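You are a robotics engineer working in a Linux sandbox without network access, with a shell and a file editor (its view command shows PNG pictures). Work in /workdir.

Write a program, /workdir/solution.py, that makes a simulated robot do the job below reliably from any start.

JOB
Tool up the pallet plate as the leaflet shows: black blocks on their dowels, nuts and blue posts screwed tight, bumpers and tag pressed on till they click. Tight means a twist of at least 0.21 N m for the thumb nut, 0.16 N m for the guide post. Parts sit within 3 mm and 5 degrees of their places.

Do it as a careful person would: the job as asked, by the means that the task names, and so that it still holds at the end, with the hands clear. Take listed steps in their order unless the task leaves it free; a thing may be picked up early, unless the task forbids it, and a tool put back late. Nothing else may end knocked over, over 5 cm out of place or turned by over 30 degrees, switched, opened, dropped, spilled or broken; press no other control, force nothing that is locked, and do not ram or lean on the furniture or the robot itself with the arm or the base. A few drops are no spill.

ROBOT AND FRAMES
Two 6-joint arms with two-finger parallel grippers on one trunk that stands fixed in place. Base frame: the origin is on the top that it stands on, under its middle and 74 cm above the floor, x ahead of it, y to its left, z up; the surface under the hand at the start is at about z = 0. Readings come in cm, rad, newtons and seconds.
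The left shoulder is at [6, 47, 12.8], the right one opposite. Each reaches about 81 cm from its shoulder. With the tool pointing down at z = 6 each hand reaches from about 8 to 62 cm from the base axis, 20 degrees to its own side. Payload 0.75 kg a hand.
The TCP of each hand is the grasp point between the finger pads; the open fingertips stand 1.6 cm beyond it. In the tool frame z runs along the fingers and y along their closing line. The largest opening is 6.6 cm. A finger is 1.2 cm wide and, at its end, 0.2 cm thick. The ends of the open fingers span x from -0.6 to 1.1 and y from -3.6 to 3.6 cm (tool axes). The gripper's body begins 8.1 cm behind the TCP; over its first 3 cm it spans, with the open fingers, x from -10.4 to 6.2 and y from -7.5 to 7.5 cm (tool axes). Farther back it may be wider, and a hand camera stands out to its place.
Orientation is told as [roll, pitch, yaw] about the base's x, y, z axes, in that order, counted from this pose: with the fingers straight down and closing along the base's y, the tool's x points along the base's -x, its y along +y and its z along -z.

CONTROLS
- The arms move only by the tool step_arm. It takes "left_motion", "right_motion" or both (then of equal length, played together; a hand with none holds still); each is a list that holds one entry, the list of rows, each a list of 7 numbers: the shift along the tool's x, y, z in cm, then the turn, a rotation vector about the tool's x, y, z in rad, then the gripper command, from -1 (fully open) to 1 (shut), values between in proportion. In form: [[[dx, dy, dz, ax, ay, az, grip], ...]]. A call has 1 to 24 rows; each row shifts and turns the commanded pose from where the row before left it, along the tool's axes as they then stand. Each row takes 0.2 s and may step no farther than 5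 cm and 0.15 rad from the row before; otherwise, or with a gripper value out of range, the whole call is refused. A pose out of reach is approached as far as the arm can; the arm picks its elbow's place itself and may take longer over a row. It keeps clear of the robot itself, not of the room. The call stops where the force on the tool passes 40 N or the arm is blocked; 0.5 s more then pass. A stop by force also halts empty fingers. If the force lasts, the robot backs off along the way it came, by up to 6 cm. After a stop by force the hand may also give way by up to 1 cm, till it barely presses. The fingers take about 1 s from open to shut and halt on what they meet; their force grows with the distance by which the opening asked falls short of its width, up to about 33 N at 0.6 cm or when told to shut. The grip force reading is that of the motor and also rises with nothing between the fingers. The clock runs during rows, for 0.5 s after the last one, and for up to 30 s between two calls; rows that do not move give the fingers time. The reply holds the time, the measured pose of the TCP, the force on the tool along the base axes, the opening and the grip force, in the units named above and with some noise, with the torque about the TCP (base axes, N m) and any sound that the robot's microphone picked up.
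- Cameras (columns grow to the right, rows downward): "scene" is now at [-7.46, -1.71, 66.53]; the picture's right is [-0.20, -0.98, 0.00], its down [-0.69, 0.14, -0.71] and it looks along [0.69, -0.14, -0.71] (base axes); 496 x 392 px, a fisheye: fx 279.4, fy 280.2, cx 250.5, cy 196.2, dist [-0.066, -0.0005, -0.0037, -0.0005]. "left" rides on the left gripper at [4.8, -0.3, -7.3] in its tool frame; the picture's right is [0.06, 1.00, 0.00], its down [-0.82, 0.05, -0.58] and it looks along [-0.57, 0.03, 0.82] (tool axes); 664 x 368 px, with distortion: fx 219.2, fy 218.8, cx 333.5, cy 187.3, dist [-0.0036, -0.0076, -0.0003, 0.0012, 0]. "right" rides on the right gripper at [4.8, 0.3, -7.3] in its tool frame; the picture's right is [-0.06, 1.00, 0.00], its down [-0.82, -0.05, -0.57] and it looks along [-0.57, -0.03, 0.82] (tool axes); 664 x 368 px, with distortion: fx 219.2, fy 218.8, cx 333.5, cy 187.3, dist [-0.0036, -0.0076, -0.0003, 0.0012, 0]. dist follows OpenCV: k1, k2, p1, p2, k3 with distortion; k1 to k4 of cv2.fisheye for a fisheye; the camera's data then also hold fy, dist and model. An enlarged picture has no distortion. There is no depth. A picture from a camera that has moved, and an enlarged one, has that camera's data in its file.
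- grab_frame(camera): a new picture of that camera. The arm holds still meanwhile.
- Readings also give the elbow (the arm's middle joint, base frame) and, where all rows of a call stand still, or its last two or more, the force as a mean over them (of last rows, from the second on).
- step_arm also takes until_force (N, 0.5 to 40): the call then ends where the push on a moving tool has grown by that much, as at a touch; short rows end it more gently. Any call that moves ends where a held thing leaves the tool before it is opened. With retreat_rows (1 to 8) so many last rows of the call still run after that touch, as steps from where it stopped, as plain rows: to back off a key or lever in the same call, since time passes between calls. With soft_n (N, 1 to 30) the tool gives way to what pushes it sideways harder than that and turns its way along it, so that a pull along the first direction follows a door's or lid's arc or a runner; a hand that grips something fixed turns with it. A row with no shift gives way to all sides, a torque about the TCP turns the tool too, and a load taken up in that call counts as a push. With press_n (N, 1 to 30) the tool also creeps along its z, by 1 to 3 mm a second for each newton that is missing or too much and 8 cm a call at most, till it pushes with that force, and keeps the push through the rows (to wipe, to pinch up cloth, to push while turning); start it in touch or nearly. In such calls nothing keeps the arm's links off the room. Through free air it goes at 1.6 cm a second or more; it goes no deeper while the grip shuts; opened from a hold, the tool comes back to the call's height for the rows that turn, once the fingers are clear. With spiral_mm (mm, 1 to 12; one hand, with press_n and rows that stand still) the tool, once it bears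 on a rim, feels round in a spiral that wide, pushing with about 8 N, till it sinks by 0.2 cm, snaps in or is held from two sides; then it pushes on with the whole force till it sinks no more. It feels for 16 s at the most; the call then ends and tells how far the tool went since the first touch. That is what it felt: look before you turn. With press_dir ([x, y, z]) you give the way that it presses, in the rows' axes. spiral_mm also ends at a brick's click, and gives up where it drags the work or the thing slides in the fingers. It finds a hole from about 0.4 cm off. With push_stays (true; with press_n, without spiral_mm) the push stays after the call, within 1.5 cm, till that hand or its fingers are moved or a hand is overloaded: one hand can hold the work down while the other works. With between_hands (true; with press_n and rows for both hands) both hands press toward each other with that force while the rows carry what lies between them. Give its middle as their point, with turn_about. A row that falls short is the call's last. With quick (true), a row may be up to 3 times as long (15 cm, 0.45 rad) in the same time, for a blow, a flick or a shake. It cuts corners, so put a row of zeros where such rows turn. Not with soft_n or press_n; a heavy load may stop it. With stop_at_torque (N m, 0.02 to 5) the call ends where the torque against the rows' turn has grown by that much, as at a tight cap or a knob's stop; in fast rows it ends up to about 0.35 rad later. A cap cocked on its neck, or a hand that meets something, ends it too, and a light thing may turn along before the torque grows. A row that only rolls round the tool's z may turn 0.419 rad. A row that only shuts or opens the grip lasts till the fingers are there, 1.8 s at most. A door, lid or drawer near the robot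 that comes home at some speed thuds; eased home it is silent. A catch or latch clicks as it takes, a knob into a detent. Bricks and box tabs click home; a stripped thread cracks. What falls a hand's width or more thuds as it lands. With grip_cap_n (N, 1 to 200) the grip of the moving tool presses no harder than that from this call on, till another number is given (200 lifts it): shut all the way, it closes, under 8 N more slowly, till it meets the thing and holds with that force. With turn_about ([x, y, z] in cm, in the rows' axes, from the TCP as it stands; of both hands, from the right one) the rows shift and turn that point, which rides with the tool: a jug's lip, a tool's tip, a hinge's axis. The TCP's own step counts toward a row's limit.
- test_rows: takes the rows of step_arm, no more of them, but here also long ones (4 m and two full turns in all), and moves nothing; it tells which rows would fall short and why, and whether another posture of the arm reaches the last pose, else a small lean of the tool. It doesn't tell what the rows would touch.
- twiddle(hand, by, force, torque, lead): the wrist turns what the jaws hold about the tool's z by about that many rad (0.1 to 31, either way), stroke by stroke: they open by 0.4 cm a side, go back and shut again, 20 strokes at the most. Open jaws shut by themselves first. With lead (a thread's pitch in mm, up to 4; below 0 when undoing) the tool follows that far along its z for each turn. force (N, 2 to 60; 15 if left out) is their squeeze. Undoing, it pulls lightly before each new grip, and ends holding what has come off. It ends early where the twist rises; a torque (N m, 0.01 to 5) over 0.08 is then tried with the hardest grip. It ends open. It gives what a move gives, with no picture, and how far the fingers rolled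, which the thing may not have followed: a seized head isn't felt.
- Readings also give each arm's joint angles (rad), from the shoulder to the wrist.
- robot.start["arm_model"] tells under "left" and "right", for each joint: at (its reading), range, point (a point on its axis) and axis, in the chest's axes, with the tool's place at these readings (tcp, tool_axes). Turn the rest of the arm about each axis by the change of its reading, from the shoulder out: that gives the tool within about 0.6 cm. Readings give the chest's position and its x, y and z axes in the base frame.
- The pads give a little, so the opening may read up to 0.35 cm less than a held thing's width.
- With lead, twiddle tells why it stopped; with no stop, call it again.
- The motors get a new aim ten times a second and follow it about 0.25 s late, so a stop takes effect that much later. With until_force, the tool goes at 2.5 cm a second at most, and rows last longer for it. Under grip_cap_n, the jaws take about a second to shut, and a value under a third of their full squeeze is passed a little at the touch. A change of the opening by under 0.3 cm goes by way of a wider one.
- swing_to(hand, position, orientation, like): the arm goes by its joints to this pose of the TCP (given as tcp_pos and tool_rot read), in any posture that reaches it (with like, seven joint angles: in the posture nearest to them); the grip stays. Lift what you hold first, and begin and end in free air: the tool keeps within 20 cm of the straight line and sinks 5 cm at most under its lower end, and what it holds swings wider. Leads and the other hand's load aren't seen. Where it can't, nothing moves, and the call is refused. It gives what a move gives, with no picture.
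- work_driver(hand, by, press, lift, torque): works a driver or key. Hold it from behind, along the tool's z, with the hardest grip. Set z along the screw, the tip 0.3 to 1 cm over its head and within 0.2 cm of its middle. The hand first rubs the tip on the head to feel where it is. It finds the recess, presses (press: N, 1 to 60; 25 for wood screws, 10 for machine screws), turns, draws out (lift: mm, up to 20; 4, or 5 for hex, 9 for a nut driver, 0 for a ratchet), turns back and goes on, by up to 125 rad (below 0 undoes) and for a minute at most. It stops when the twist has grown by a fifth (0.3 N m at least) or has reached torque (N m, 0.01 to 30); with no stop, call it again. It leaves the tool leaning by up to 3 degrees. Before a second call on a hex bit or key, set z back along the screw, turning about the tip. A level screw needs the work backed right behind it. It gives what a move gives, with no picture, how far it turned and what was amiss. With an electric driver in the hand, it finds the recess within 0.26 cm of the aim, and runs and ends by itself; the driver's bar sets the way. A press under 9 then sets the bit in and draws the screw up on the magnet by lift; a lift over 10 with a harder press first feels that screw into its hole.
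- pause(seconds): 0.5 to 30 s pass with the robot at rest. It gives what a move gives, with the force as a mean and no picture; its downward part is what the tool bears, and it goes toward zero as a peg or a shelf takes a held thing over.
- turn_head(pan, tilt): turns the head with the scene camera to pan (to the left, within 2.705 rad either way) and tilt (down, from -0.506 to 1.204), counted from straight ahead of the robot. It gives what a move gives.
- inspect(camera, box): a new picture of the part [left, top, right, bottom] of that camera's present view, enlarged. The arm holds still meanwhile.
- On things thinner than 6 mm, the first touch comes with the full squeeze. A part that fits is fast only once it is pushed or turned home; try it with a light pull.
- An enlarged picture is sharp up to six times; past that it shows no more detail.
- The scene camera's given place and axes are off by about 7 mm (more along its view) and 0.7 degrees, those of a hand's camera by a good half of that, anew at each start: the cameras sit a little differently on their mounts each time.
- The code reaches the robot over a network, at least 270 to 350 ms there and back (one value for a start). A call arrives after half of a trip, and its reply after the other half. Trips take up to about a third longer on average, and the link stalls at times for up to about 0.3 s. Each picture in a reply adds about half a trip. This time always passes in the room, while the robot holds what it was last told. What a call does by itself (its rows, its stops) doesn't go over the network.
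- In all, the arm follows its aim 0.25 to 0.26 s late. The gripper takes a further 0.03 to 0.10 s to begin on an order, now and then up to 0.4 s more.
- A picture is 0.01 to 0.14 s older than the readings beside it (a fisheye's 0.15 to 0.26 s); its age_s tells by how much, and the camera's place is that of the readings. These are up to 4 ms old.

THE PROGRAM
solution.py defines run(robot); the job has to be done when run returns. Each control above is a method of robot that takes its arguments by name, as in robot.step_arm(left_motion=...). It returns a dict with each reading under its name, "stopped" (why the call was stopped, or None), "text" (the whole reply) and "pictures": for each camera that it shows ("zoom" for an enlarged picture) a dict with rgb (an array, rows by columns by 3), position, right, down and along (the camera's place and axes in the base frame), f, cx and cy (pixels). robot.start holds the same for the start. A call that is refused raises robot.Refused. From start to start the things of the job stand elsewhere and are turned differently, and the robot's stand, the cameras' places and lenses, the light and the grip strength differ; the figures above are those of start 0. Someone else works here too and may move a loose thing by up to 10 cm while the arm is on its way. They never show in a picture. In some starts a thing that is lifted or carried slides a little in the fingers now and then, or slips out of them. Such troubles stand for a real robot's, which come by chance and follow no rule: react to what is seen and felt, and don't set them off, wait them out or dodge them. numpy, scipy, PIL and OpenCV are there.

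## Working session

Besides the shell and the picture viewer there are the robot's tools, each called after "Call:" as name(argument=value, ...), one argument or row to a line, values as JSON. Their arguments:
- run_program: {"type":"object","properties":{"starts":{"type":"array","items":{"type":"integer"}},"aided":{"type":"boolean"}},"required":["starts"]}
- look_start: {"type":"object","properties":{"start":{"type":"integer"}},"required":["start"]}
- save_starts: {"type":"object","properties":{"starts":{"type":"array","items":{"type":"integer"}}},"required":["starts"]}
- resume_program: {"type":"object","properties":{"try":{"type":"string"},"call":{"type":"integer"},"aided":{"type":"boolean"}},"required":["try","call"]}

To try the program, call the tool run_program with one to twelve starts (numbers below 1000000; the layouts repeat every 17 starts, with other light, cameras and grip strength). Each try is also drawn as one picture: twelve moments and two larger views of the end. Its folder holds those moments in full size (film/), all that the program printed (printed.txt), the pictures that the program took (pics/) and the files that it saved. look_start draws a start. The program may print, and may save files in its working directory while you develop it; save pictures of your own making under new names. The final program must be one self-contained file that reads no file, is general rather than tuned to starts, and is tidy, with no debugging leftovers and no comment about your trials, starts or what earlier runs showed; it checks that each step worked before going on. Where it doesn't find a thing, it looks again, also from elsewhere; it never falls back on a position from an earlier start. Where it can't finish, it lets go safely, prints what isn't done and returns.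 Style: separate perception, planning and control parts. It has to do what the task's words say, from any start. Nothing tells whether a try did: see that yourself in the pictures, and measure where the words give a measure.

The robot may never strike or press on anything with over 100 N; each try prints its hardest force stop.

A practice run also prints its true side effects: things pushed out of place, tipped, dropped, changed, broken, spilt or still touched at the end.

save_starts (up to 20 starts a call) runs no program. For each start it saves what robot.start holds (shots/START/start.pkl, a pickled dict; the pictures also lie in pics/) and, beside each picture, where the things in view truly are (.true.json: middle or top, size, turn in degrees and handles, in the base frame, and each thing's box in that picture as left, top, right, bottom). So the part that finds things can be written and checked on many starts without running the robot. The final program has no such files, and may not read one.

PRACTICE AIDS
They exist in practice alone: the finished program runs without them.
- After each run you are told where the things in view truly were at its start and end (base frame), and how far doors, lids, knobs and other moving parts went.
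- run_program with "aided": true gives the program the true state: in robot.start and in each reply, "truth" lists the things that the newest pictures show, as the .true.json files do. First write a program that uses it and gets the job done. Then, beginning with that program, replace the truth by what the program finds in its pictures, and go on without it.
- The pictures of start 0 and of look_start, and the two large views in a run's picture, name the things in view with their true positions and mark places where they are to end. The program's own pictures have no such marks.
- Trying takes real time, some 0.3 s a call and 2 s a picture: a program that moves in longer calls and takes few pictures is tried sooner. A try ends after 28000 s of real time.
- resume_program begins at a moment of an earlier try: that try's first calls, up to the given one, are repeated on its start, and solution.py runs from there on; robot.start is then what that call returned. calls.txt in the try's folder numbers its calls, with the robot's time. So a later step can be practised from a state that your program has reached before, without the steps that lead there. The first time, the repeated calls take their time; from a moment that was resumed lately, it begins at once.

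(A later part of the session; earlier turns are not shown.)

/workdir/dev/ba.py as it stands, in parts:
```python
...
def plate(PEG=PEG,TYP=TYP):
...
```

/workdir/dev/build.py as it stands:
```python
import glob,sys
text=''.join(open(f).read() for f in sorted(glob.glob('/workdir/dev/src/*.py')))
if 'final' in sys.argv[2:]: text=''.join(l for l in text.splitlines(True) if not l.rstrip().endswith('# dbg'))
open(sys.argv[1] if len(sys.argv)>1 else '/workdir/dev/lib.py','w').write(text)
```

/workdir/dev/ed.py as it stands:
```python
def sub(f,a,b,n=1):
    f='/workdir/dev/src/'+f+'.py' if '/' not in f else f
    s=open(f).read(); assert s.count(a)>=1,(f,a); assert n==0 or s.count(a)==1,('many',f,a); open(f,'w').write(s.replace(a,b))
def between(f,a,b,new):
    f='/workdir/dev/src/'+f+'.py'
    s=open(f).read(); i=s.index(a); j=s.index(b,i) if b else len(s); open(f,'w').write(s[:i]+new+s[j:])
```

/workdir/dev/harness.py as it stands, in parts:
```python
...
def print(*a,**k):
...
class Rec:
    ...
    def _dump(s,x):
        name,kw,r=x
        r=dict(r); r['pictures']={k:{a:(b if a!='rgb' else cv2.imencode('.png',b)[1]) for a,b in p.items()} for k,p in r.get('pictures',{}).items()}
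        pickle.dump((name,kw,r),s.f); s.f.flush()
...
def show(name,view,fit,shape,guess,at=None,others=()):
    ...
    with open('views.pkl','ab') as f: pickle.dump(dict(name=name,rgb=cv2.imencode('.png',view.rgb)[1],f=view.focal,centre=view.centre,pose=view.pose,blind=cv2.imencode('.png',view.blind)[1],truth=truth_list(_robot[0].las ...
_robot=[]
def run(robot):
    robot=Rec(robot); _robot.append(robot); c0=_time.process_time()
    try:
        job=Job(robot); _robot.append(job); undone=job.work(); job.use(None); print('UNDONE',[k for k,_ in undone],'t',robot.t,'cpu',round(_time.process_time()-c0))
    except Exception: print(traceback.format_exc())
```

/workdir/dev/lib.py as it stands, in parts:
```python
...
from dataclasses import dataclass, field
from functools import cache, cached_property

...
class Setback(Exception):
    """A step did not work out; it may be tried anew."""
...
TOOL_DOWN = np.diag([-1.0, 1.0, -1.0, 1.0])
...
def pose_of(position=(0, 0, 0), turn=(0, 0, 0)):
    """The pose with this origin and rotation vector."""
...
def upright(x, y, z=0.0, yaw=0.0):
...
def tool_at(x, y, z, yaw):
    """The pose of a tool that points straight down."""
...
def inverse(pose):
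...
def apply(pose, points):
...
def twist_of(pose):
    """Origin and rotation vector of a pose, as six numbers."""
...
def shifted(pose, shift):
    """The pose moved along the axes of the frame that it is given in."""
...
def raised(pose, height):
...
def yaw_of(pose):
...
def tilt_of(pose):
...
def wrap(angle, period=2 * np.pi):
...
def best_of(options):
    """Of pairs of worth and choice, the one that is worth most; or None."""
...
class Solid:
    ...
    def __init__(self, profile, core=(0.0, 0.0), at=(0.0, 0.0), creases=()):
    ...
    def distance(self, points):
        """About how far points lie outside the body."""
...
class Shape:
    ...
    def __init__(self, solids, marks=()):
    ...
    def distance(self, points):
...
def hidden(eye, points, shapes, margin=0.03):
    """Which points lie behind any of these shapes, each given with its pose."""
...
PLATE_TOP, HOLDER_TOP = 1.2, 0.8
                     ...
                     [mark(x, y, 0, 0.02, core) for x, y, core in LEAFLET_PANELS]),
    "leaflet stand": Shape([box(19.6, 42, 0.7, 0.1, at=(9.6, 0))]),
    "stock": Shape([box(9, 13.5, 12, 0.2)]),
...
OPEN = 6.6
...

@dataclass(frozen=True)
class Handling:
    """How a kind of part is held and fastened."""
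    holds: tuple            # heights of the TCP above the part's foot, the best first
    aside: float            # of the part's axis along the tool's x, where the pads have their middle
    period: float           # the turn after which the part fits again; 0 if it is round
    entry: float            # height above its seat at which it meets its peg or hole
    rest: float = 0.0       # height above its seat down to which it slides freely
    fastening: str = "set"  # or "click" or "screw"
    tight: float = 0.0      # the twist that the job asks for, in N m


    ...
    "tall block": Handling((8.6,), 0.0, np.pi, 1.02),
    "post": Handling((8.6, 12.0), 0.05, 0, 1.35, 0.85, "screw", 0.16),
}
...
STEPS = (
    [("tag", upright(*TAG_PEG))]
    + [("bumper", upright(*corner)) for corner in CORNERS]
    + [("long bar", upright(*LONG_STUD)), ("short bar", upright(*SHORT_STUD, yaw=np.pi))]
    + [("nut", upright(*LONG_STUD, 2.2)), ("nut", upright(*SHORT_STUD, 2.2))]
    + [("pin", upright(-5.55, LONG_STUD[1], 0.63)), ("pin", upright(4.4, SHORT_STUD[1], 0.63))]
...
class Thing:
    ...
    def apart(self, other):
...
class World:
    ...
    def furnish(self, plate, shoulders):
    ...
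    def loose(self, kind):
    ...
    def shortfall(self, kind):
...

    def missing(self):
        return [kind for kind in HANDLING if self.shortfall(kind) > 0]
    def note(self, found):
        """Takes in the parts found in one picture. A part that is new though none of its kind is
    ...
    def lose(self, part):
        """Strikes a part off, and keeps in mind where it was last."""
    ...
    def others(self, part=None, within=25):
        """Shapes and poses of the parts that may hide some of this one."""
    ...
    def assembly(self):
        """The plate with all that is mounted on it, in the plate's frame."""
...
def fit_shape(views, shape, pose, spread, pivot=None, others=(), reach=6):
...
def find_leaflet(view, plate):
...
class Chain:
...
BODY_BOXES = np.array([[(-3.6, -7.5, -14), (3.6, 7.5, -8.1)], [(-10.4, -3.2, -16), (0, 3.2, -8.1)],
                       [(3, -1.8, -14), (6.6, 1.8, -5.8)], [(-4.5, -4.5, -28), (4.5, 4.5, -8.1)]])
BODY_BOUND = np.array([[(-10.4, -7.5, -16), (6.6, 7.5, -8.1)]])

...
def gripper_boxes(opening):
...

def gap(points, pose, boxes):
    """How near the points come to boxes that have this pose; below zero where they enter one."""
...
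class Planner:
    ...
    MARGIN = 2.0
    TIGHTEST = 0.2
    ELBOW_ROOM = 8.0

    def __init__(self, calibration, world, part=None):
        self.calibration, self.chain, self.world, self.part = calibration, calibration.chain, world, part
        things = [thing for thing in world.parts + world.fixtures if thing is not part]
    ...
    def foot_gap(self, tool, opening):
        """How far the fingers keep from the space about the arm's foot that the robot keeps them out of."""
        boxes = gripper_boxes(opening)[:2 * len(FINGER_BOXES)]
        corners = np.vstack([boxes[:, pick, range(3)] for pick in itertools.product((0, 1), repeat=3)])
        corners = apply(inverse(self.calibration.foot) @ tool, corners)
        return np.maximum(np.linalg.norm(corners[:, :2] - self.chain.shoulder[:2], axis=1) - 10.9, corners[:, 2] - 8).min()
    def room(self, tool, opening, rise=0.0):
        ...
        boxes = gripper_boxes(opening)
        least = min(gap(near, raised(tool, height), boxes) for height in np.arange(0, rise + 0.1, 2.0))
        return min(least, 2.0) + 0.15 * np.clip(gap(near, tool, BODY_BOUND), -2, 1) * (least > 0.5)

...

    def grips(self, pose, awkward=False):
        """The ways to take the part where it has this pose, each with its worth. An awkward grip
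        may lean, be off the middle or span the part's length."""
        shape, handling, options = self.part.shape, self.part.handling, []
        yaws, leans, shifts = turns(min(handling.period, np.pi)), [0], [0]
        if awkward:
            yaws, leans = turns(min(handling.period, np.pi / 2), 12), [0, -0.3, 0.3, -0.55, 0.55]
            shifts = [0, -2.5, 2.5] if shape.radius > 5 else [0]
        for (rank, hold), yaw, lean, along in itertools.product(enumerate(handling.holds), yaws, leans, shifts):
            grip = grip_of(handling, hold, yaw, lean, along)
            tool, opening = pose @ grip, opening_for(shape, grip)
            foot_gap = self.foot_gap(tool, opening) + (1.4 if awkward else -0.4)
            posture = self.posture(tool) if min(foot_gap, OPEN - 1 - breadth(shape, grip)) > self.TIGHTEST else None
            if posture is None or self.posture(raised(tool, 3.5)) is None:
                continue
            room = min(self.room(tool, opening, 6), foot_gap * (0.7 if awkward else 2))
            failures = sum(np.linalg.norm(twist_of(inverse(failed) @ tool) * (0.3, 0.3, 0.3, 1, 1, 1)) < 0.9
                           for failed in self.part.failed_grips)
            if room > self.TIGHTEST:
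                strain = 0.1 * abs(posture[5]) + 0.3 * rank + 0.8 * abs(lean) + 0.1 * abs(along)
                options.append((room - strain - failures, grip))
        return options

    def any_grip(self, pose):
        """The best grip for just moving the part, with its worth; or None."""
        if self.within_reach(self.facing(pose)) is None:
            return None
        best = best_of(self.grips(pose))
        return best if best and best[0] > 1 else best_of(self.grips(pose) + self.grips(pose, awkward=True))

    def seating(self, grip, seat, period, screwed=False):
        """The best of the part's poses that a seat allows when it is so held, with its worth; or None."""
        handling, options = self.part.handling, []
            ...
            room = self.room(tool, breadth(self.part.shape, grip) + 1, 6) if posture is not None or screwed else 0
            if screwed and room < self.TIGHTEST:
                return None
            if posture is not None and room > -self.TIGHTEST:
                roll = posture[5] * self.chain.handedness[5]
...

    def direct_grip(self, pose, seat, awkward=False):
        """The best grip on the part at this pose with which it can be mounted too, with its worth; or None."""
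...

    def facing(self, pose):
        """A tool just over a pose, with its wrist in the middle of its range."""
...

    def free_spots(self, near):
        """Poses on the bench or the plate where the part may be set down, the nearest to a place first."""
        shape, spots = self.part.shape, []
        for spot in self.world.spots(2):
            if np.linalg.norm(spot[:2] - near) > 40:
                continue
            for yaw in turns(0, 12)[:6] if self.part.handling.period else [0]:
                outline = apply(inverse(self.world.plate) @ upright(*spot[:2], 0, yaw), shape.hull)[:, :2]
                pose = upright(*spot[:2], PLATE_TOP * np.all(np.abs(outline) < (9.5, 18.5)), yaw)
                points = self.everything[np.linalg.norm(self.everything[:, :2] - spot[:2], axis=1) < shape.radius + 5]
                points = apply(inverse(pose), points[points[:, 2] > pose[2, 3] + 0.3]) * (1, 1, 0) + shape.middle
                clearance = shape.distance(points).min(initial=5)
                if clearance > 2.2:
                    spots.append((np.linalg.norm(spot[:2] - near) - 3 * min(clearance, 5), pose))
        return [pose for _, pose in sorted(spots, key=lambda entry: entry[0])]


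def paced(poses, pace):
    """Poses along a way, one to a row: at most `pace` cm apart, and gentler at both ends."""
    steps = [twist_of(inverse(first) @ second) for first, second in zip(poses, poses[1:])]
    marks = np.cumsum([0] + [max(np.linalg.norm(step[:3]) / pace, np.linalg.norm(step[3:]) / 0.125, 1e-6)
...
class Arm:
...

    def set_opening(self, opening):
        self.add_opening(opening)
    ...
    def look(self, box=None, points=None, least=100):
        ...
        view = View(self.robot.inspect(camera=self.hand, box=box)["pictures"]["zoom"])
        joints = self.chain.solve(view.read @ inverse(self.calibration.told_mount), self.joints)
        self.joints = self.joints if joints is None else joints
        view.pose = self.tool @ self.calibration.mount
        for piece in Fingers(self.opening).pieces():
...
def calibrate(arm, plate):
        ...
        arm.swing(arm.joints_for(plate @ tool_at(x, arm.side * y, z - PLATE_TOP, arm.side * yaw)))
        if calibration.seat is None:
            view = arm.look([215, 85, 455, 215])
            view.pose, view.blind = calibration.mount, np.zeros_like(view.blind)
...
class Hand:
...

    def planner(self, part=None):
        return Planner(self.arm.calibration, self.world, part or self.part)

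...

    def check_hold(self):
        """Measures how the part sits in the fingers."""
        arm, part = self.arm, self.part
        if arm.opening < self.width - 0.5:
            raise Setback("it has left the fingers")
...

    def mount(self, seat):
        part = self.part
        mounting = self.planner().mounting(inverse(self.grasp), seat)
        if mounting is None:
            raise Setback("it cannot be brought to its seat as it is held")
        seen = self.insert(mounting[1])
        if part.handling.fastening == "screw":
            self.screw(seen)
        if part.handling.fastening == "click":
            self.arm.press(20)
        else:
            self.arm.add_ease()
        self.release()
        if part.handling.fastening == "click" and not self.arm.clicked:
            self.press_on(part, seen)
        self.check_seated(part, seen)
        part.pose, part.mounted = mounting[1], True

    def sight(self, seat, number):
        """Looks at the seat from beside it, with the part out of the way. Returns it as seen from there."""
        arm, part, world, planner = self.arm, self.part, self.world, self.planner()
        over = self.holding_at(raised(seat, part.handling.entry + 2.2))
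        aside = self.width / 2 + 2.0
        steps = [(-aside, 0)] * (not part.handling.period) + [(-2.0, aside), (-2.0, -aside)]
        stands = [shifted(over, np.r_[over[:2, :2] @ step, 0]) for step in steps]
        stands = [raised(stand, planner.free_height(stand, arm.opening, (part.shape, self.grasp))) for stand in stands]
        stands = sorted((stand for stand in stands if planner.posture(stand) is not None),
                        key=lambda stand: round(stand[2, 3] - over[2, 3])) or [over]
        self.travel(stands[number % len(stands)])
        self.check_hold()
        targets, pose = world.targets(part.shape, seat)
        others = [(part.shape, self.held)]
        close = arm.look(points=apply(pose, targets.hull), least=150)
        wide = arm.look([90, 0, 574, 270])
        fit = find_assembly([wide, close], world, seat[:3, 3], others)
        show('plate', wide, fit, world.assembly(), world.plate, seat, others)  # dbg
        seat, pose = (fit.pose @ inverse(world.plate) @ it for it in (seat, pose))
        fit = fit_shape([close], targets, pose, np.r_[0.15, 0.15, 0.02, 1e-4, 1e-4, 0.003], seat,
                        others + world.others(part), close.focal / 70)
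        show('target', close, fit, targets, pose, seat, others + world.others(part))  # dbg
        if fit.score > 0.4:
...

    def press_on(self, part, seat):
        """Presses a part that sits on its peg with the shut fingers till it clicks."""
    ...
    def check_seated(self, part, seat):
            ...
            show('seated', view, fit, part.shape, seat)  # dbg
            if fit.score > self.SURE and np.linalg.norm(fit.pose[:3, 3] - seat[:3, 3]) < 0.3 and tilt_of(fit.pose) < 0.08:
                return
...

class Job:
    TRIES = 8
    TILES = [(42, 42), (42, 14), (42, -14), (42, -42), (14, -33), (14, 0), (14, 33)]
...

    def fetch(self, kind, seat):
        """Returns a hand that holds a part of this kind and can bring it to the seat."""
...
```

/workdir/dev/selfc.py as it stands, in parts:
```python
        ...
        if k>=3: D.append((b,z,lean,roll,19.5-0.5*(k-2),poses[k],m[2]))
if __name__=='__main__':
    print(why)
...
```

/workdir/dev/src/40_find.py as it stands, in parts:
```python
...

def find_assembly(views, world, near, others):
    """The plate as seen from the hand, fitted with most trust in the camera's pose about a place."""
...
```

View /workdir/view/a.png

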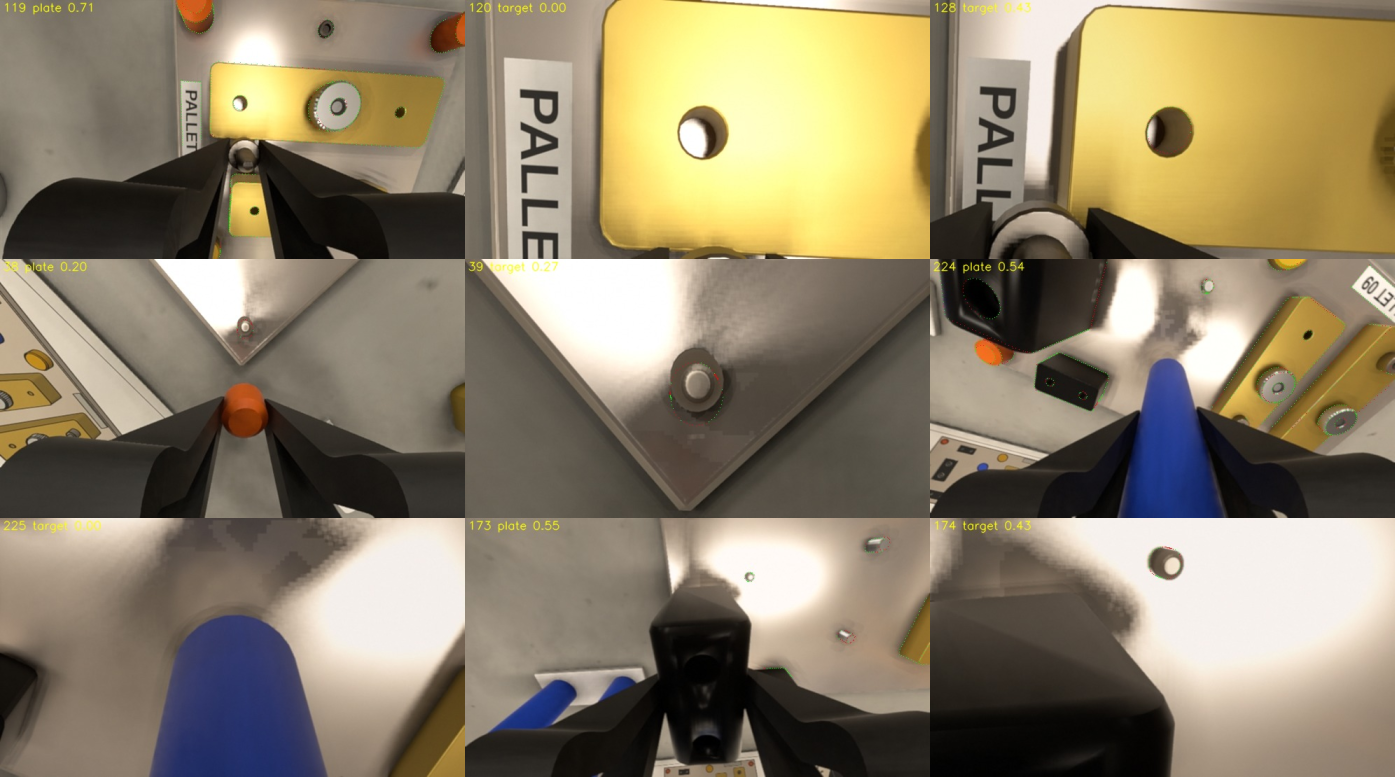

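```bash
cd /workdir/dev; cat > p1.py <<'E'
from ed import *
# arm: readings only
sub('70_arm','''        joints = self.chain.solve(view.read @ inverse(self.calibration.told_mount), self.joints)
        self.joints = self.joints if joints is None else joints
''','')
sub('70_arm','''    def set_opening(self, opening):''','''    def settle(self):
        self.add_rest(1)
        self.run()

    def set_opening(self, opening):''')
sub('75_calibrate','''        if calibration.seat is None:
            view''','''        arm.settle()
        if calibration.seat is None:
            view''')
# gripper model, planner
sub('55_plan','[(3, -1.8, -14), (6.6, 1.8, -5.8)], [(-4.5, -4.5, -28), (4.5, 4.5, -8.1)]])','''[(3, -1.5, -14), (6.3, 1.5, -7.2)], [(3.3, -1.5, -7.2), (5.7, 1.5, -5.9)],
                       [(-4.5, -4.5, -28), (4.5, 4.5, -8.1)]])''')
sub('55_plan','(6.6, 7.5, -8.1)]])','(6.3, 7.5, -8.1)]])')
sub('55_plan','''def gap(points''','''def corners_of(boxes):
    return np.vstack([boxes[:, pick, range(3)] for pick in itertools.product((0, 1), repeat=3)])


def gap(points''')
sub('55_plan','''        boxes = gripper_boxes(opening)[:2 * len(FINGER_BOXES)]
        corners = np.vstack([boxes[:, pick, range(3)] for pick in itertools.product((0, 1), repeat=3)])
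''','''        corners = corners_of(gripper_boxes(opening)[:2 * len(FINGER_BOXES)])
''')
sub('55_plan','''        least = min(gap(near, raised(tool, height), boxes) for height in np.arange(0, rise + 0.1, 2.0))
        return min(least, 2.0) + 0.15''','''        least = min(apply(tool, corners_of(BODY_BOXES))[:, 2].min() + 0.4, 2.0)
        for height in np.arange(0, rise + 0.1, 2.0):
            least = min(least, gap(near, raised(tool, height), boxes))
            if least < -0.5:
                break
        return least + 0.15''')
between('55_plan','    def grips(self, pose, awkward=False):','    def seating','''    def grips(self, pose, awkward=False):
        """The ways to take the part where it has this pose, each with its worth. An awkward grip
        may lean, be off the middle or span the part's length."""
        shape, handling, options = self.part.shape, self.part.handling, []
        yaws, leans, shifts = turns(min(handling.period, np.pi)), [0], [0]
        if awkward:
            yaws, leans = turns(min(handling.period, np.pi / 2)), np.linspace(-0.6, 0.6, 9)
            shifts = [0, -2.5, 2.5] if shape.radius > 5 else [0]
        for (rank, hold), yaw, lean, along in itertools.product(enumerate(handling.holds), yaws, leans, shifts):
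            grip = grip_of(handling, hold, yaw, lean, along)
            tool, opening = pose @ grip, opening_for(shape, grip)
            foot_gap = self.foot_gap(tool, opening)
            if foot_gap < -1 or breadth(shape, grip) > OPEN - 1.2:
                continue
            room = min(self.room(tool, opening, 6), 0.7 * foot_gap + 0.6)
            posture = self.posture(tool) if room > self.least_room else None
            if posture is None or self.posture(raised(tool, 3.5)) is None:
                continue
            failures = sum(np.linalg.norm(twist_of(inverse(failed) @ tool) * (0.3, 0.3, 0.3, 1, 1, 1)) < 0.9
                           for failed in self.part.failed_grips)
            strain = 0.1 * abs(posture[5]) + 0.3 * rank + 1.2 * abs(lean) + 0.2 * abs(along)
            options.append((room - strain - failures, grip))
        return options

    def any_grip(self, pose):
        """The best grip for just moving the part, with its worth; or None."""
        if self.within_reach(self.facing(pose)) is None:
            return None
        best = best_of(self.grips(pose))
        return best if best and best[0] > self.AMPLE else best_of(self.grips(pose, awkward=True))

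''')
between('55_plan','    def direct_grip(self','    def facing','''    def direct_grip(self, pose, seat):
        """The best grip on the part at this pose with which it can be mounted too, with its worth; or None."""
        if self.posture(self.facing(seat)) is None or self.within_reach(self.facing(pose)) is None:
            return None
        handling, mountings, options = self.part.handling, {}, []
        for awkward in (False,) if handling.fastening == "screw" else (False, True):
            for worth, grip in self.grips(pose, awkward):
                key = tuple(np.round(grip[:3].ravel() if handling.period else grip[2], 1))
                if key not in mountings:
                    mountings[key] = self.mounting(grip, seat)
                if mountings[key]:
                    options.append((min(worth, mountings[key][0]) + 0.3 * (worth + mountings[key][0]), grip))
                    ample = worth > self.AMPLE or (len(options) > 1 and ample)
            if options and ample:
                break
        return best_of(options)

    def stands(self, seat, grasp, opening, sights):
        """Poses beside a seat, the best first, from which the camera sees these points past the held part."""
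        shape, mount = self.part.shape, self.calibration.mount[:3, 3]
        over = raised(seat, self.part.handling.entry + 2.2) @ inverse(grasp)
        level_axes, options = upright(0, 0, 0, yaw_of(over @ TOOL_DOWN))[:3, :3], []
        for step in itertools.product((-2, 0, 2, 3.5, 5), (0, -4, 4, -6, 6), [0]):
            stand = shifted(over, level_axes @ step)
            climb = self.free_height(stand, opening, (shape, grasp))
            if (stand := self.within_reach(raised(stand, climb))) is not None:
                x, _, z = (apply(inverse(stand), sights) - mount).T
                screens = self.world.others(self.part, 99) + [(shape, stand @ grasp)]
                shown = (x > -0.38 * z) & (x < 0.02 * z) & ~hidden(apply(stand, mount), sights + (0, 0, 0.5), screens, 0.3)
                options.append((10 * shown.mean() - 0.3 * np.linalg.norm(step) - 0.5 * climb, stand))
        return [stand for _, stand in sorted(options, key=lambda option: -option[0])]

''')
sub('55_plan','''    TIGHTEST = 0.2
''','''    TIGHTEST, AMPLE = 0.2, 0.9
''')
sub('55_plan','''    def __init__(self, calibration, world, part=None):
''','''    def __init__(self, calibration, world, part=None, least_room=TIGHTEST):
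        self.least_room = least_room
''')
# perception
between('40_find','def find_assembly','\0' and None,'''def find_seat(wide, close, world, seat, targets, pose, held):
    """A seat as the hand's camera sees it: by the plate with all that is on it, and then by the
    seat's own pegs or holes, which are one shape with its pose."""
    guesses = [pose] + [guess for _, guess in candidates(close, targets, [pose], 0.6, 2)]
    fit = max((fit_shape([wide, close], world.assembly(), guess @ inverse(pose) @ world.plate,
                         np.r_[0.2, 0.2, 0.12, [0.005] * 3], pose_of(seat[:3, 3]), [held], wide.focal / 50)
               for guess in guesses), key=merit)
    show('plate', wide, fit, world.assembly(), world.plate, seat, [held])  # dbg
    screens = [held] + [(shape, place) for shape, place in world.others() if place is not pose]
    seat, pose = (fit.pose @ inverse(world.plate) @ it for it in (seat, pose))
    fit = fit_shape([close], targets, pose, np.r_[0.15, 0.15, 0.02, 1e-4, 1e-4, 0.003], seat, screens, close.focal / 70)
    show('target', close, fit, targets, pose, seat, screens)  # dbg
    if fit.score > 0.4:
        seat = fit.pose @ inverse(pose) @ seat
    return upright(*seat[:3, 3], yaw_of(seat))
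''')
between('80_hand','    def mount(self, seat):','    def press_on','''    def mount(self, seat):
        arm, part, fastening = self.arm, self.part, self.part.handling.fastening
        mounting = self.planner().mounting(inverse(self.grasp), seat)
        if mounting is None:
            raise Setback("it cannot be brought to its seat as it is held")
        seen = self.insert(mounting[1])
        if fastening == "screw":
            self.screw(seen)
        if fastening == "click":
            arm.press(20)
        else:
            arm.add_ease()
        self.release()
        if fastening == "click" and not arm.clicked:
            self.press_on(part, seen)
        if not (fastening == "click" and arm.clicked):
            self.check_seated(part, seen)
        part.pose, part.mounted = mounting[1], True

    def sight(self, seat, number):
        """Looks at the seat from beside it, with the part out of the way. Returns it as seen from there."""
        arm, part = self.arm, self.part
        targets, pose = self.world.targets(part.shape, seat)
        stands = self.planner().stands(seat, self.grasp, arm.opening, apply(pose, targets.hull))
        self.travel(stands[2 * number % len(stands)])
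        self.check_hold()
        arm.settle()
        close, wide = arm.look(points=apply(pose, targets.hull), least=150), arm.look([90, 0, 574, 270])
        seat = find_seat(wide, close, self.world, seat, targets, pose, (part.shape, self.held))
        self.travel(self.holding_at(raised(seat, part.handling.entry + 2.2)))
        return seat

    def insert(self, seat):
        """Taps for the peg or the hole till the part slides down. Returns the seat as it was seen."""
        arm, handling = self.arm, self.part.handling
        search, turn = Search(), 0.0
        turns_to_try = itertools.cycle([0.018, -0.018, 0, 0.035, -0.035, 0])
        down = min(handling.rest + 0.45, (handling.rest + handling.entry) / 2)
        for tap in range(20):
            if tap % 4 == 0:
                seen = self.sight(seat, tap // 4)
            aim = shifted(seen, (*search.best(), 0)) @ upright(0, 0, 0, turn)
            arm.clicked = False
            arm.poise(self.holding_at(raised(aim, handling.entry + 0.9)))
            track = arm.sink(self.holding_at(raised(aim, -0.3)), self.grasp[:3, 3], handling.entry + 0.3)
            self.check_hold()
            if not arm.clicked and down < self.offset(seen)[2] < handling.entry - 0.2:
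                arm.press(15 if handling.fastening == "click" else 10)
                self.check_hold()
            height = self.offset(seen)[2]
            touch = search.best() + track[np.argmax(track[:, 2] < track[-1, 2] + 0.1), :2]
            print('   tap', tap, 'aim', (search.best() * 10).round(1), turn, 'touch', (touch * 10).round(1), 'at', (self.offset(seen) * 10).round(1))  # dbg
            if height < down or (arm.clicked and handling.fastening == "click"):
                return seen
            on_top = height > handling.entry - 0.25
            if on_top:
                search.missed(touch)
            if handling.period and (tap % 3 == 2 or not on_top):
                turn = next(turns_to_try)
            arm.add_ease()
            arm.go(raised(arm.wanted, handling.entry + 1.2 - height), pace=0.8)
        raise Setback("it does not go onto its seat")

''')
sub('80_hand',"np.linalg.norm(fit.pose[:3, 3] - seat[:3, 3]) < 0.3 and","np.linalg.norm(fit.pose[:3, 3] - seat[:3, 3]) < 0.4 and")
sub('80_hand','''    def planner(self, part=None):
        return Planner(self.arm.calibration, self.world, part or self.part)''','''    def planner(self, part=None, **options):
        return Planner(self.arm.calibration, self.world, part or self.part, **options)''')
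sub('25_world','1.35, 0.85, "screw"','1.35, 0.55, "screw"')
E
python3 p1.py; python3 build.py; grep -n "told_mount" src/*.py; tail -25 src/40_find.py | head -8
```

```text
src/52_calib.py:14:        self.told_mount = mount
src/52_calib.py:21:        return self.told_mount @ from_twist(self.values[6:12])
    if best.score < 0.45:
        slips = [pose_of((x, 0, z), (0, turn, 0)) for x, z, turn in
                 itertools.product((-0.3, 0.3), (-0.3, 0.3, 0.8), (-0.3, -0.1, 0.1, 0.3))]
        rival = max((fit_shape([view], shape, pivot @ slip @ inverse(pivot) @ pose, spread, pivot, reach=view.focal / 50)
                     for slip in slips), key=merit)
        if merit(rival) > 1.15 * merit(best):
            return rival
    return best
```

```bash
cd /workdir/dev; cat > p1.py <<'E'
from ed import *
between('55_plan','    def direct_grip(self','    def stands','''    def direct_grip(self, pose, seat):
        """The best grip on the part at this pose with which it can be mounted too, with its worth; or None."""
        if self.posture(self.facing(seat)) is None or self.within_reach(self.facing(pose)) is None:
            return None
        handling, mountings, options = self.part.handling, {}, []
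        for awkward in (False,) if handling.fastening == "screw" else (False, True):
            for worth, grip in self.grips(pose, awkward):
                key = tuple(np.round(grip[:3].ravel() if handling.period else grip[2], 1))
                if key not in mountings:
                    mountings[key] = self.mounting(grip, seat)
                if mountings[key]:
                    options.append((worth, mountings[key][0], grip))
            if any(worth > self.AMPLE for worth, _, _ in options):
                break
        easiest = max((ease for _, ease, _ in options), default=0)
        return best_of((worth + 0.6 * (ease - easiest), grip) for worth, ease, grip in options)

''')
sub('55_plan','''    def __init__(self, calibration, world, part=None, least_room=TIGHTEST):
        self.least_room = least_room
''','''    def __init__(self, calibration, world, part=None):
''')
sub('55_plan','room > self.least_room','room > self.TIGHTEST')
sub('55_plan','TIGHTEST, AMPLE = 0.2, 0.9','TIGHTEST, AMPLE = -0.2, 0.9')
sub('55_plan','if screwed and room < self.TIGHTEST:','if screwed and room < 0.2:')
sub('55_plan','and room > -self.TIGHTEST:','and room > self.TIGHTEST:')
sub('55_plan','''            options.append((room - strain - failures, grip))''','''            options.append((room + min(room - 0.4, 0) - strain - failures, grip))''')
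sub('80_hand','''    def planner(self, part=None, **options):
        return Planner(self.arm.calibration, self.world, part or self.part, **options)''','''    def planner(self, part=None):
        return Planner(self.arm.calibration, self.world, part or self.part)''')
between('55_plan','    def free_spots(self, near):','\n\ndef paced','''    def free_spots(self, near):
        """Poses on the bench or the plate where the part may be set down: roomy ones near a place first."""
        shape, spots = self.part.shape, []
        ample = 5 + 0.6 * shape.height
        for spot in self.world.spots(2):
            points = self.everything[np.linalg.norm(self.everything[:, :2] - spot[:2], axis=1) < shape.radius + ample]
            for yaw in turns(0, 12)[:6] if self.part.handling.period else [0]:
                outline = apply(inverse(self.world.plate) @ upright(*spot[:2], 0, yaw), shape.hull)[:, :2]
                pose = upright(*spot[:2], PLATE_TOP * np.all(np.abs(outline) < (9.5, 18.5)), yaw)
                above = apply(inverse(pose), points[points[:, 2] > pose[2, 3] + 0.3])
                clearance = shape.distance(above * (1, 1, 0) + shape.middle).min(initial=ample)
                if clearance > 2.2:
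                    spots.append((np.linalg.norm(spot[:2] - near) - 3 * clearance, pose))
        return [pose for _, pose in sorted(spots, key=lambda entry: entry[0])]
''')
between('90_job','    def fetch(self, kind, seat):',None,'''    def choose(self, parts, method):
        """The best hand, part and grip by one of the planner's methods."""
        plans = [Plan(*plan, hand, part, method) for hand in self.hands for part in parts
                 if (plan := method(hand.planner(part), part.pose))]
        return max(plans, key=lambda plan: plan.worth, default=Plan(-np.inf))

    def pick_up(self, plan):
        """Looks at the part from close by, plans the grip anew and takes it."""
        hand, part = self.use(plan.hand), plan.part
        hand.locate(part, plan.grip)
        again = plan.method(hand.planner(part), part.pose)
        print('   plan', hand.arm.hand, part.kind, part.place.round(1), round(plan.worth, 2), again and (round(again[0], 2), twist_of(again[1] @ TOOL_DOWN).round(2)))  # dbg
        if again is None or again[0] < min(plan.worth, Planner.AMPLE) - 0.8:
            raise Setback("it is harder to get at than it seemed")
        hand.take(part, again[1])
        return hand

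    def fetch(self, kind, seat):
        """Returns a hand that holds a part of this kind and can bring it to the seat. If need be,
        the part is first moved to a better spot, or a neighbour is taken out of the way."""
        for _ in range(5):
            if self.world.shortfall(kind) > 0:
                self.seek()
            parts = self.world.loose(kind)
            if not parts:
                raise Setback("it is not to be found")
            direct = self.choose(parts, partial(Planner.direct_grip, seat=seat))
            relay = self.choose(parts, Planner.any_grip) if direct.worth < 0.3 else direct
            if relay.worth < -1.6:
                self.clear_way(parts[0])
            elif relay.worth > direct.worth + 1:
                print('   relay')  # dbg
                self.set_aside(self.pick_up(relay), seat)
            else:
                return self.pick_up(direct)
        raise Setback("no hand can bring it to its seat")

    def clear_way(self, part):
        """Moves the loose neighbour that hinders most."""
        def hindrance(other):
            return min(other.shape.height, 10) + other.shape.radius + 5 - part.apart(other)

        print('   clear way')  # dbg
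        for other in sorted(self.world.parts, key=hindrance, reverse=True):
            if other is not part and not other.mounted and hindrance(other) > 0:
                plan = self.choose([other], Planner.any_grip)
                if plan.worth > -1:
                    return self.set_aside(self.pick_up(plan), self.world.next_seat(other.kind))
        part.failed_grips.clear()
        raise Setback("no hand can take it")

    def set_aside(self, hand, seat):
        """Has a hand stand its part on a free spot, if it can on one from which it is easily mounted."""
        planner, takers = hand.planner(), [taker.planner(hand.part) for taker in self.hands]
        takers = [taker for taker in takers if taker.posture(taker.facing(seat)) is not None]
        options = []
        for spot in planner.free_spots((16, 0)):
            if planner.posture(planner.facing(raised(spot, 6))) is None:
                continue
            if seating := planner.seating(inverse(hand.grasp), spot, min(hand.part.handling.period, np.pi)):
                plans = [taker.direct_grip(seating[1], seat) for taker in takers]
                options.append((min(seating[0], max((plan[0] for plan in plans if plan), default=-9)), seating[1]))
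                if options[-1][0] > Planner.AMPLE or len(options) > 15:
                    break
        if not options:
            raise Setback("there is no free spot for it")
        hand.put_down(best_of(options)[1])

    def recover(self):
        """Leaves both hands empty."""
        for hand in self.hands:
            if hand.part and hand.has_lost_hold():
                self.world.lose(hand.forget())
            elif hand.part:
                hand.rise(2 + hand.part.handling.entry)
                self.set_aside(hand, self.world.next_seat(hand.part.kind))

    def persist(self, task, tries):
        """Tries a task till it works out."""
        for _ in range(tries):
            try:
                self.recover()
                task()
                return True
            except Setback as setback:
                print(f"A setback: {setback}.")
                dump(self)  # dbg
        return False

    def work(self):
        """Takes the leaflet's steps in their order. Returns those that are left undone."""
        if not self.persist(self.prepare, 2):
            return STEPS
        for number, (kind, place) in enumerate(STEPS):
            seat = self.world.plate @ place
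            print('==', kind, seat[:3, 3], 't', self.robot.t)  # dbg
            dump(self)  # dbg
            if not self.persist(lambda: self.fetch(kind, seat).mount(seat), self.TRIES):
                return STEPS[number:]
        return []

    def finish(self):
        """Stands down whatever is still held, and takes the hands clear."""
        if self.world.plate is not None:
            self.persist(lambda: self.use(None), 3)


def run(robot):
    job = Job(robot)
    undone = job.work()
    job.finish()
    print("Not done: " + ", ".join(kind for kind, _ in undone) + "." if undone else "The plate is tooled up.")
''')
sub('90_job','''class Job:
    TRIES = 8''','''@dataclass
class Plan:
    worth: float
    grip: np.ndarray = None
    hand: Hand = None
    part: Thing = None
    method: callable = None


class Job:
    TRIES = 10''')
sub('00_head','import cache, cached_property','import cache, cached_property, partial')
sub('25_world','''    def missing(self):''','''    def next_seat(self, kind):
        done = sum(part.kind == kind and part.mounted for part in self.parts)
        return [self.plate @ place for wanted, place in STEPS if wanted == kind][done]

    def missing(self):''')
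sub('80_hand','''    def check_hold(self):
        """Measures how the part sits in the fingers."""
        arm, part = self.arm, self.part
        if arm.opening < self.width - 0.5:''','''    def has_lost_hold(self):
        self.arm.settle()
        return self.arm.opening < self.width - 0.5

    def forget(self):
        """Returns the part that is no longer held, with the pose that it last had."""
        part, self.part.pose, self.part = self.part, self.held, None
        return part

    def check_hold(self):
        """Measures how the part sits in the fingers."""
        arm, part = self.arm, self.part
        if arm.opening < self.width - 0.5:''')
sub('80_hand','''        arm, part = self.arm, self.part
        part.pose, self.part = self.held, None
''','''        arm, part = self.arm, self.forget()
''')
sub('/workdir/dev/harness.py','job.use(None)','job.finish()')
sub('/workdir/dev/harness.py','_robot=[]','''_robot=[]
def dump(job):
    w=job.world
    with open('world.pkl','ab') as f: pickle.dump(dict(t=job.robot.t,n=job.robot.n,plate=w.plate,parts=[(p.kind,p.pose,p.mounted) for p in w.parts],fixtures=[(p.kind,p.pose) for p in w.fixtures],cal=[h.arm.calibration.values for h in job.hands],joints=[h.arm.joints for h in job.hands]),f)''')
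E
python3 p1.py; python3 build.py; cat > tplan.py <<'E'
from surv import *
import time,sys,os
from functools import partial
st=calls(RUNS[0])[0][2]; st['pictures']={k:pic(st,k) for k in st['pictures']}
class R: start=st
def setup(r):
    V=views(r); T,P=truth(V); job=lib.Job(R); w=job.world
    w.furnish(lib.upright(*P[:2],1.2),[h.arm.chain.shoulder for h in job.hands]); w.parts=true_parts(T)
    f=lib.find_leaflet(unpack(V[1]),V[1]['plate']); f.pose=w.plate@lib.inverse(V[1]['plate'])@f.pose; s=f.pose@lib.inverse(lib.SHEET)
    w.fixtures+=[lib.Thing('leaflet',f.pose),lib.Thing('leaflet stand',lib.upright(*s[:2,3],0,lib.yaw_of(s)))]
    return job
def check(h,goal,part=None,load=None,op=6.6):
    pl=h.planner(part); q=pl.posture(goal); way=pl.way(h.q,q,op,load); h.q=q
    bad=sum(pl.posture(p) is None for p in way); wg=min(lib.gap(pl.walls,p,lib.gripper_boxes(op)) for p in way); top=max(p[2,3] for p in way)
    return (' [bad%d wall%.1f top%.0f]'%(bad,wg,top) if bad or wg<0.5 or top>max(27,way[0][2,3]+.5) else '')
lib.print=lambda *a:None
if __name__=='__main__':
  for r in RUNS:
    if sys.argv[1:] and r[-2:] not in sys.argv[1:]: continue
    t0=time.process_time(); job=setup(r); w=job.world; out=[]; note=['']
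    for h in job.hands: h.q=h.planner().posture(h.home)
    def pick_up(plan):
        h,part,grip=plan.hand,plan.part,plan.grip; pl=h.planner(part); tool=part.pose@grip; op=lib.opening_for(part.shape,grip)
        for o in job.hands:
            if o is not h: o.q=o.planner().posture(o.home)
        try: note[0]+=check(h,h.planner().lookout(part.place,lib.yaw_of(tool@lib.TOOL_DOWN),max(14,part.shape.height+5)))
        except lib.Setback: note[0]+=' NOLOOK'
        hover=pl.within_reach(lib.raised(tool,max(part.shape.height-grip[2,3]+4.5,3.5))); note[0]+=check(h,hover,None,None,op)
        room=pl.room(tool,op,6); fg=pl.foot_gap(tool,op); h.q=pl.posture(lib.raised(tool,2.5))
        if room<0.7 or fg<0.7 or lib.tilt_of(tool@lib.TOOL_DOWN)>0.35: note[0]+=' %s(%.0f,%.0f) r%.1f%s l%.2f'%(h.arm.hand[0],*part.place[:2],room,' f%.1f'%fg if fg<1 else '',lib.tilt_of(tool@lib.TOOL_DOWN))
        h.part,h.grasp,h.op=part,lib.inverse(grip),op
        def put(pose):
            note[0]+=' %s->(%.0f,%.0f)'%(part.kind[0],*pose[:2,3])+check(h,lib.raised(pose,2.3)@grip,part,(part.shape,h.grasp),op-2); part.pose=pose; h.part=None
        h.put_down=put
        return h
    job.pick_up=pick_up
    for kind,seat in lib.STEPS:
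        seat=w.plate@seat; note[0]=''
        try:
            h=job.fetch(kind,seat); part=h.part; pl=h.planner(); grip=lib.inverse(h.grasp)
            pose=pl.mounting(grip,seat)[1]; rm=pl.room(pose@grip,h.op-1,6)
            if rm<0.05: note[0]+=' seat r%.1f'%rm
            tg,tp=w.targets(part.shape,pose); S=pl.stands(pose,h.grasp,h.op-2,lib.apply(tp,tg.hull)); d=(S[0]-pose@grip)[:3,3]
            if d[2]>part.handling.entry+5.3: note[0]+=' stand %s'%d.round()
            note[0]+=check(h,S[0],part,(part.shape,h.grasp),h.op-2); note[0]+=check(h,lib.raised(pose,part.handling.entry+2.2)@grip,part,(part.shape,h.grasp),h.op-2); h.part=None
        except lib.Setback as e: note[0]+=' FAIL %s'%e; part=w.loose(kind)[0]; pose=seat
        part.pose,part.mounted=pose,True
        if note[0]: out.append(kind+':'+note[0])
    print(r[-2:],'%.0fs'%(time.process_time()-t0),' | '.join(out),flush=True)
E
cd ..; (python3 dev/tplan.py 18 25 26 29 > /tmp/pa.txt 2>&1 &  python3 dev/tplan.py 17 21 31 33 > /tmp/pb.txt 2>&1; wait); cat /tmp/pa.txt /tmp/pb.txt
```

```text
18 59s bumper: b->(12,-2) | bumper: b->(12,-2) | bumper: r(44,-21) r0.6 l0.15 | low block: r(29,-33) r1.3 l0.45 | post: [bad0 wall4.0 top29]
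25 47s bumper: l(39,-15) r1.8 l0.60 | bumper: b->(18,6) | bumper: seat r-0.2 | nut: NOLOOK [bad0 wall0.1 top9] | nut: l(11,36) r1.0 f0.3 l0.30 n->(12,4) | low block: r(40,-34) r0.4 l0.30
26 47s bumper: b->(14,4) | bumper: b->(14,4) | pin: seat r0.0 | low block: r(47,-31) r2.1 l0.45 | low block: r(9,-34) r1.4 f0.3 l0.45
29 48s bumper: b->(14,4) | bumper: b->(14,4) | bumper: r(18,-43) r1.2 f0.2 l0.30 | bumper: r(43,-25) r0.7 l0.45
17 54s bumper: b->(22,6) | bumper: b->(22,6) | long bar: r(11,-3) r1.6 l0.45 l->(14,0) | pin: l(51,20) r2.1 l0.60 | low block: r(20,-52) r2.1 l0.60
21 38s bumper: b->(12,8) | bumper: b->(12,8) | bumper: r(12,-36) r1.3 f0.0 l0.30
31 56s bumper: b->(22,6) | bumper: b->(22,6) | bumper: r(20,-48) r1.8 f0.6 l0.00 | short bar: [bad0 wall0.0 top14] l(10,3) r0.4 l0.45 | low block: r(34,-44) r2.1 l0.45
33 44s bumper: NOLOOK l(0,-10) r0.7 l0.00 [bad0 wall0.1 top8] | bumper: b->(12,0) | bumper: r(32,-23) r2.1 l0.60 | low block: r(21,-46) r2.1 l0.45
```

```bash
cd /workdir/dev; cat > p1.py <<'E'
from ed import *
between('55_plan','        choices = itertools.product(wrap(turns(0, 12))','        if not options:\n            raise Setback("there is no place','''        choices = itertools.product(wrap(turns(0, 12)), np.linspace(-0.75, 0.75, 11), (0, -5, 5))
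        for cost, turn, lean, side in sorted((abs(t) + 3 * abs(l) + 0.3 * abs(s), t, l, s) for t, l, s in choices):
            if options and -cost < best_of(options)[0]:
                break
            tool = tool_at(*place[:2], height, yaw + turn) @ pose_of((2.5, side, 0))
            tool = leaning(tool, place, self.outward(place), lean)
            climb = self.free_height(tool, OPEN)
            tool = raised(tool, climb)
            if climb < 12 and gap(self.walls, tool, gripper_boxes(OPEN)) > self.MARGIN and self.posture(tool) is not None:
                options.append((-cost - 0.15 * climb, tool))
''')
E
python3 p1.py; python3 build.py; cd ..; (python3 dev/tplan.py 25 > /tmp/pa.txt 2>&1 &  python3 dev/tplan.py 33 > /tmp/pb.txt 2>&1; wait); cat /tmp/pa.txt /tmp/pb.txt; dev/mk.sh
```

```text
25 81s bumper: l(39,-15) r1.8 l0.60 | bumper: b->(18,6) | bumper: seat r-0.2 | nut: [bad0 wall0.1 top9] | nut: l(11,36) r1.0 f0.3 l0.30 n->(12,4) | low block: r(40,-34) r0.4 l0.30
33 82s bumper: NOLOOK l(0,-10) r0.7 l0.00 [bad0 wall0.1 top8] | bumper: b->(12,0) | bumper: r(32,-23) r2.1 l0.60 | low block: r(21,-46) r2.1 l0.45
```

```bash
cd /workdir/dev; cat > t1.py <<'E'
from tplan import *
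job=setup(RUNS[16]); w=job.world
part=[p for p in w.loose('bumper') if abs(p.place[0])<2][0]; print(part.place,[(p.kind,p.place.round()) for p in w.parts if p.apart(part)<25])
for h in job.hands:
  pl=h.planner(); place=part.place
  for lean in (-0.6,-0.3,0,0.3,0.6):
    row=[]
    for yaw in lib.turns(0,12):
        tool=lib.leaning(lib.tool_at(*place[:2],14,yaw)@lib.pose_of((2.5,0,0)),place,pl.outward(place),lean)
        c=pl.free_height(tool,6.6); tool=lib.raised(tool,c)
        row.append('%2d %4.1f%s'%(c,lib.gap(pl.walls,tool,lib.gripper_boxes(6.6)),' ' if pl.posture(tool) is not None else 'x'))
    print(h.arm.hand[0],'%5.2f'%lean,*row)
E
python3 t1.py
```

```text
[  0.4 -10.1   0. ] [('low block', array([ 15., -10.,   0.])), ('bumper', array([  0., -10.,   0.]))]
l -0.60  0  4.0x  0  4.0x  0  4.0x  0  4.0x  0  4.0x  0  4.0x  0  4.0x  0  4.0x  0  4.0x  0  4.0x  0  4.0x  0  4.0x
l -0.30  0  4.0x  0  4.0x  0  4.0x  0  4.0x  0  4.0x  0  4.0x  0  4.0x  0  4.0x  0  4.0x  0  4.0x  0  4.0x  0  4.0x
l  0.00  0 -0.0x  0  0.3x  0  2.1x  0 -0.4x  0 -0.1x  0  0.1x  0  1.4x  0  0.3   0 -0.0   0 -0.1   0 -0.2   0 -0.6x
l  0.30  0 -3.3   0 -3.3   0 -2.4   0 -1.2x  0 -2.9   0 -1.8   0 -2.6   0 -1.4   0 -2.5   0 -2.6   0 -3.7   0 -3.9 
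l  0.60  0 -2.7   0 -1.8   0 -1.8   0 -1.8x  0 -2.7   0 -1.6   0 -1.8   0 -1.6   0 -2.4   0 -1.6   0 -1.8   0 -1.8 
r -0.60  0 -2.1x  0 -3.2x  0 -3.7x  0 -2.7x  0 -2.4x  0 -2.9x  0 -2.1x  0 -2.1x  0 -2.8x  0 -2.2x  0 -2.1x  0 -2.1x
r -0.30  0 -4.2   0 -3.9   0 -3.7   0 -3.0   0 -2.3   0 -1.8   0 -2.7   0 -2.8   0 -3.5   0 -4.1x  0 -3.6   0 -3.7 
r  0.00  0 -0.0   0  0.3   0  2.1   0 -0.4   0 -0.1   0  0.1   0  1.4   0  0.3   0 -0.0   0 -0.1x  0 -0.2   0 -0.6 
r  0.30  0  4.0   0  4.0   0  4.0   0  4.0   0  4.0   0  4.0   0  4.0   0  4.0   0  4.0   0  4.0x  0  4.0   0  4.0 
r  0.60  0  4.0   0  4.0   0  4.0   0  4.0   0  4.0   0  4.0   0  4.0   0  4.0   0  4.0   0  4.0x  0  4.0   0  4.0 
```

```bash
cd /workdir/dev; cat > p1.py <<'E'
from ed import *
sub('55_plan','''            if climb < 12 and gap(self.walls, tool, gripper_boxes(OPEN)) > self.MARGIN and self.posture(tool) is not None:
                options.append((-cost - 0.15 * climb, tool))''','''            room = min(gap(self.walls, tool, gripper_boxes(OPEN)), self.MARGIN)
            if climb < 12 and room > 0 and self.posture(tool) is not None:
                options.append((2 * (room - self.MARGIN) - cost - 0.15 * climb, tool))''')
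sub('55_plan','''            strain = 0.1 * abs(posture[5]) + 0.3 * rank + 1.2 * abs(lean) + 0.2 * abs(along)
''','''            stretch = max(posture[2] * -1 + 1.3, 0)
            strain = 0.1 * abs(posture[5]) + 0.3 * rank + 1.2 * abs(lean) + 0.2 * abs(along) + 1.5 * stretch
''')
sub('55_plan','max(posture[2] * -1 + 1.3, 0)','max(1.3 - posture[2], 0)')
E
python3 p1.py; python3 build.py; cd ..; (python3 dev/tplan.py 25 > /tmp/pa.txt 2>&1 &  python3 dev/tplan.py 33 > /tmp/pb.txt 2>&1; wait); cat /tmp/pa.txt /tmp/pb.txt; dev/mk.sh
```

```text
25 114s bumper: b->(18,6) | bumper: b->(18,6) | bumper: seat r-0.1 | bumper: r(39,-15) r2.1 l0.45 | nut: l(11,36) r1.0 f0.3 l0.30 n->(12,4) | low block: r(40,-34) r0.4 l0.30
33 95s bumper: b->(12,0) | bumper: b->(12,0) | bumper: r(32,-23) r2.1 l0.60 | low block: r(21,-46) r2.1 l0.45
```

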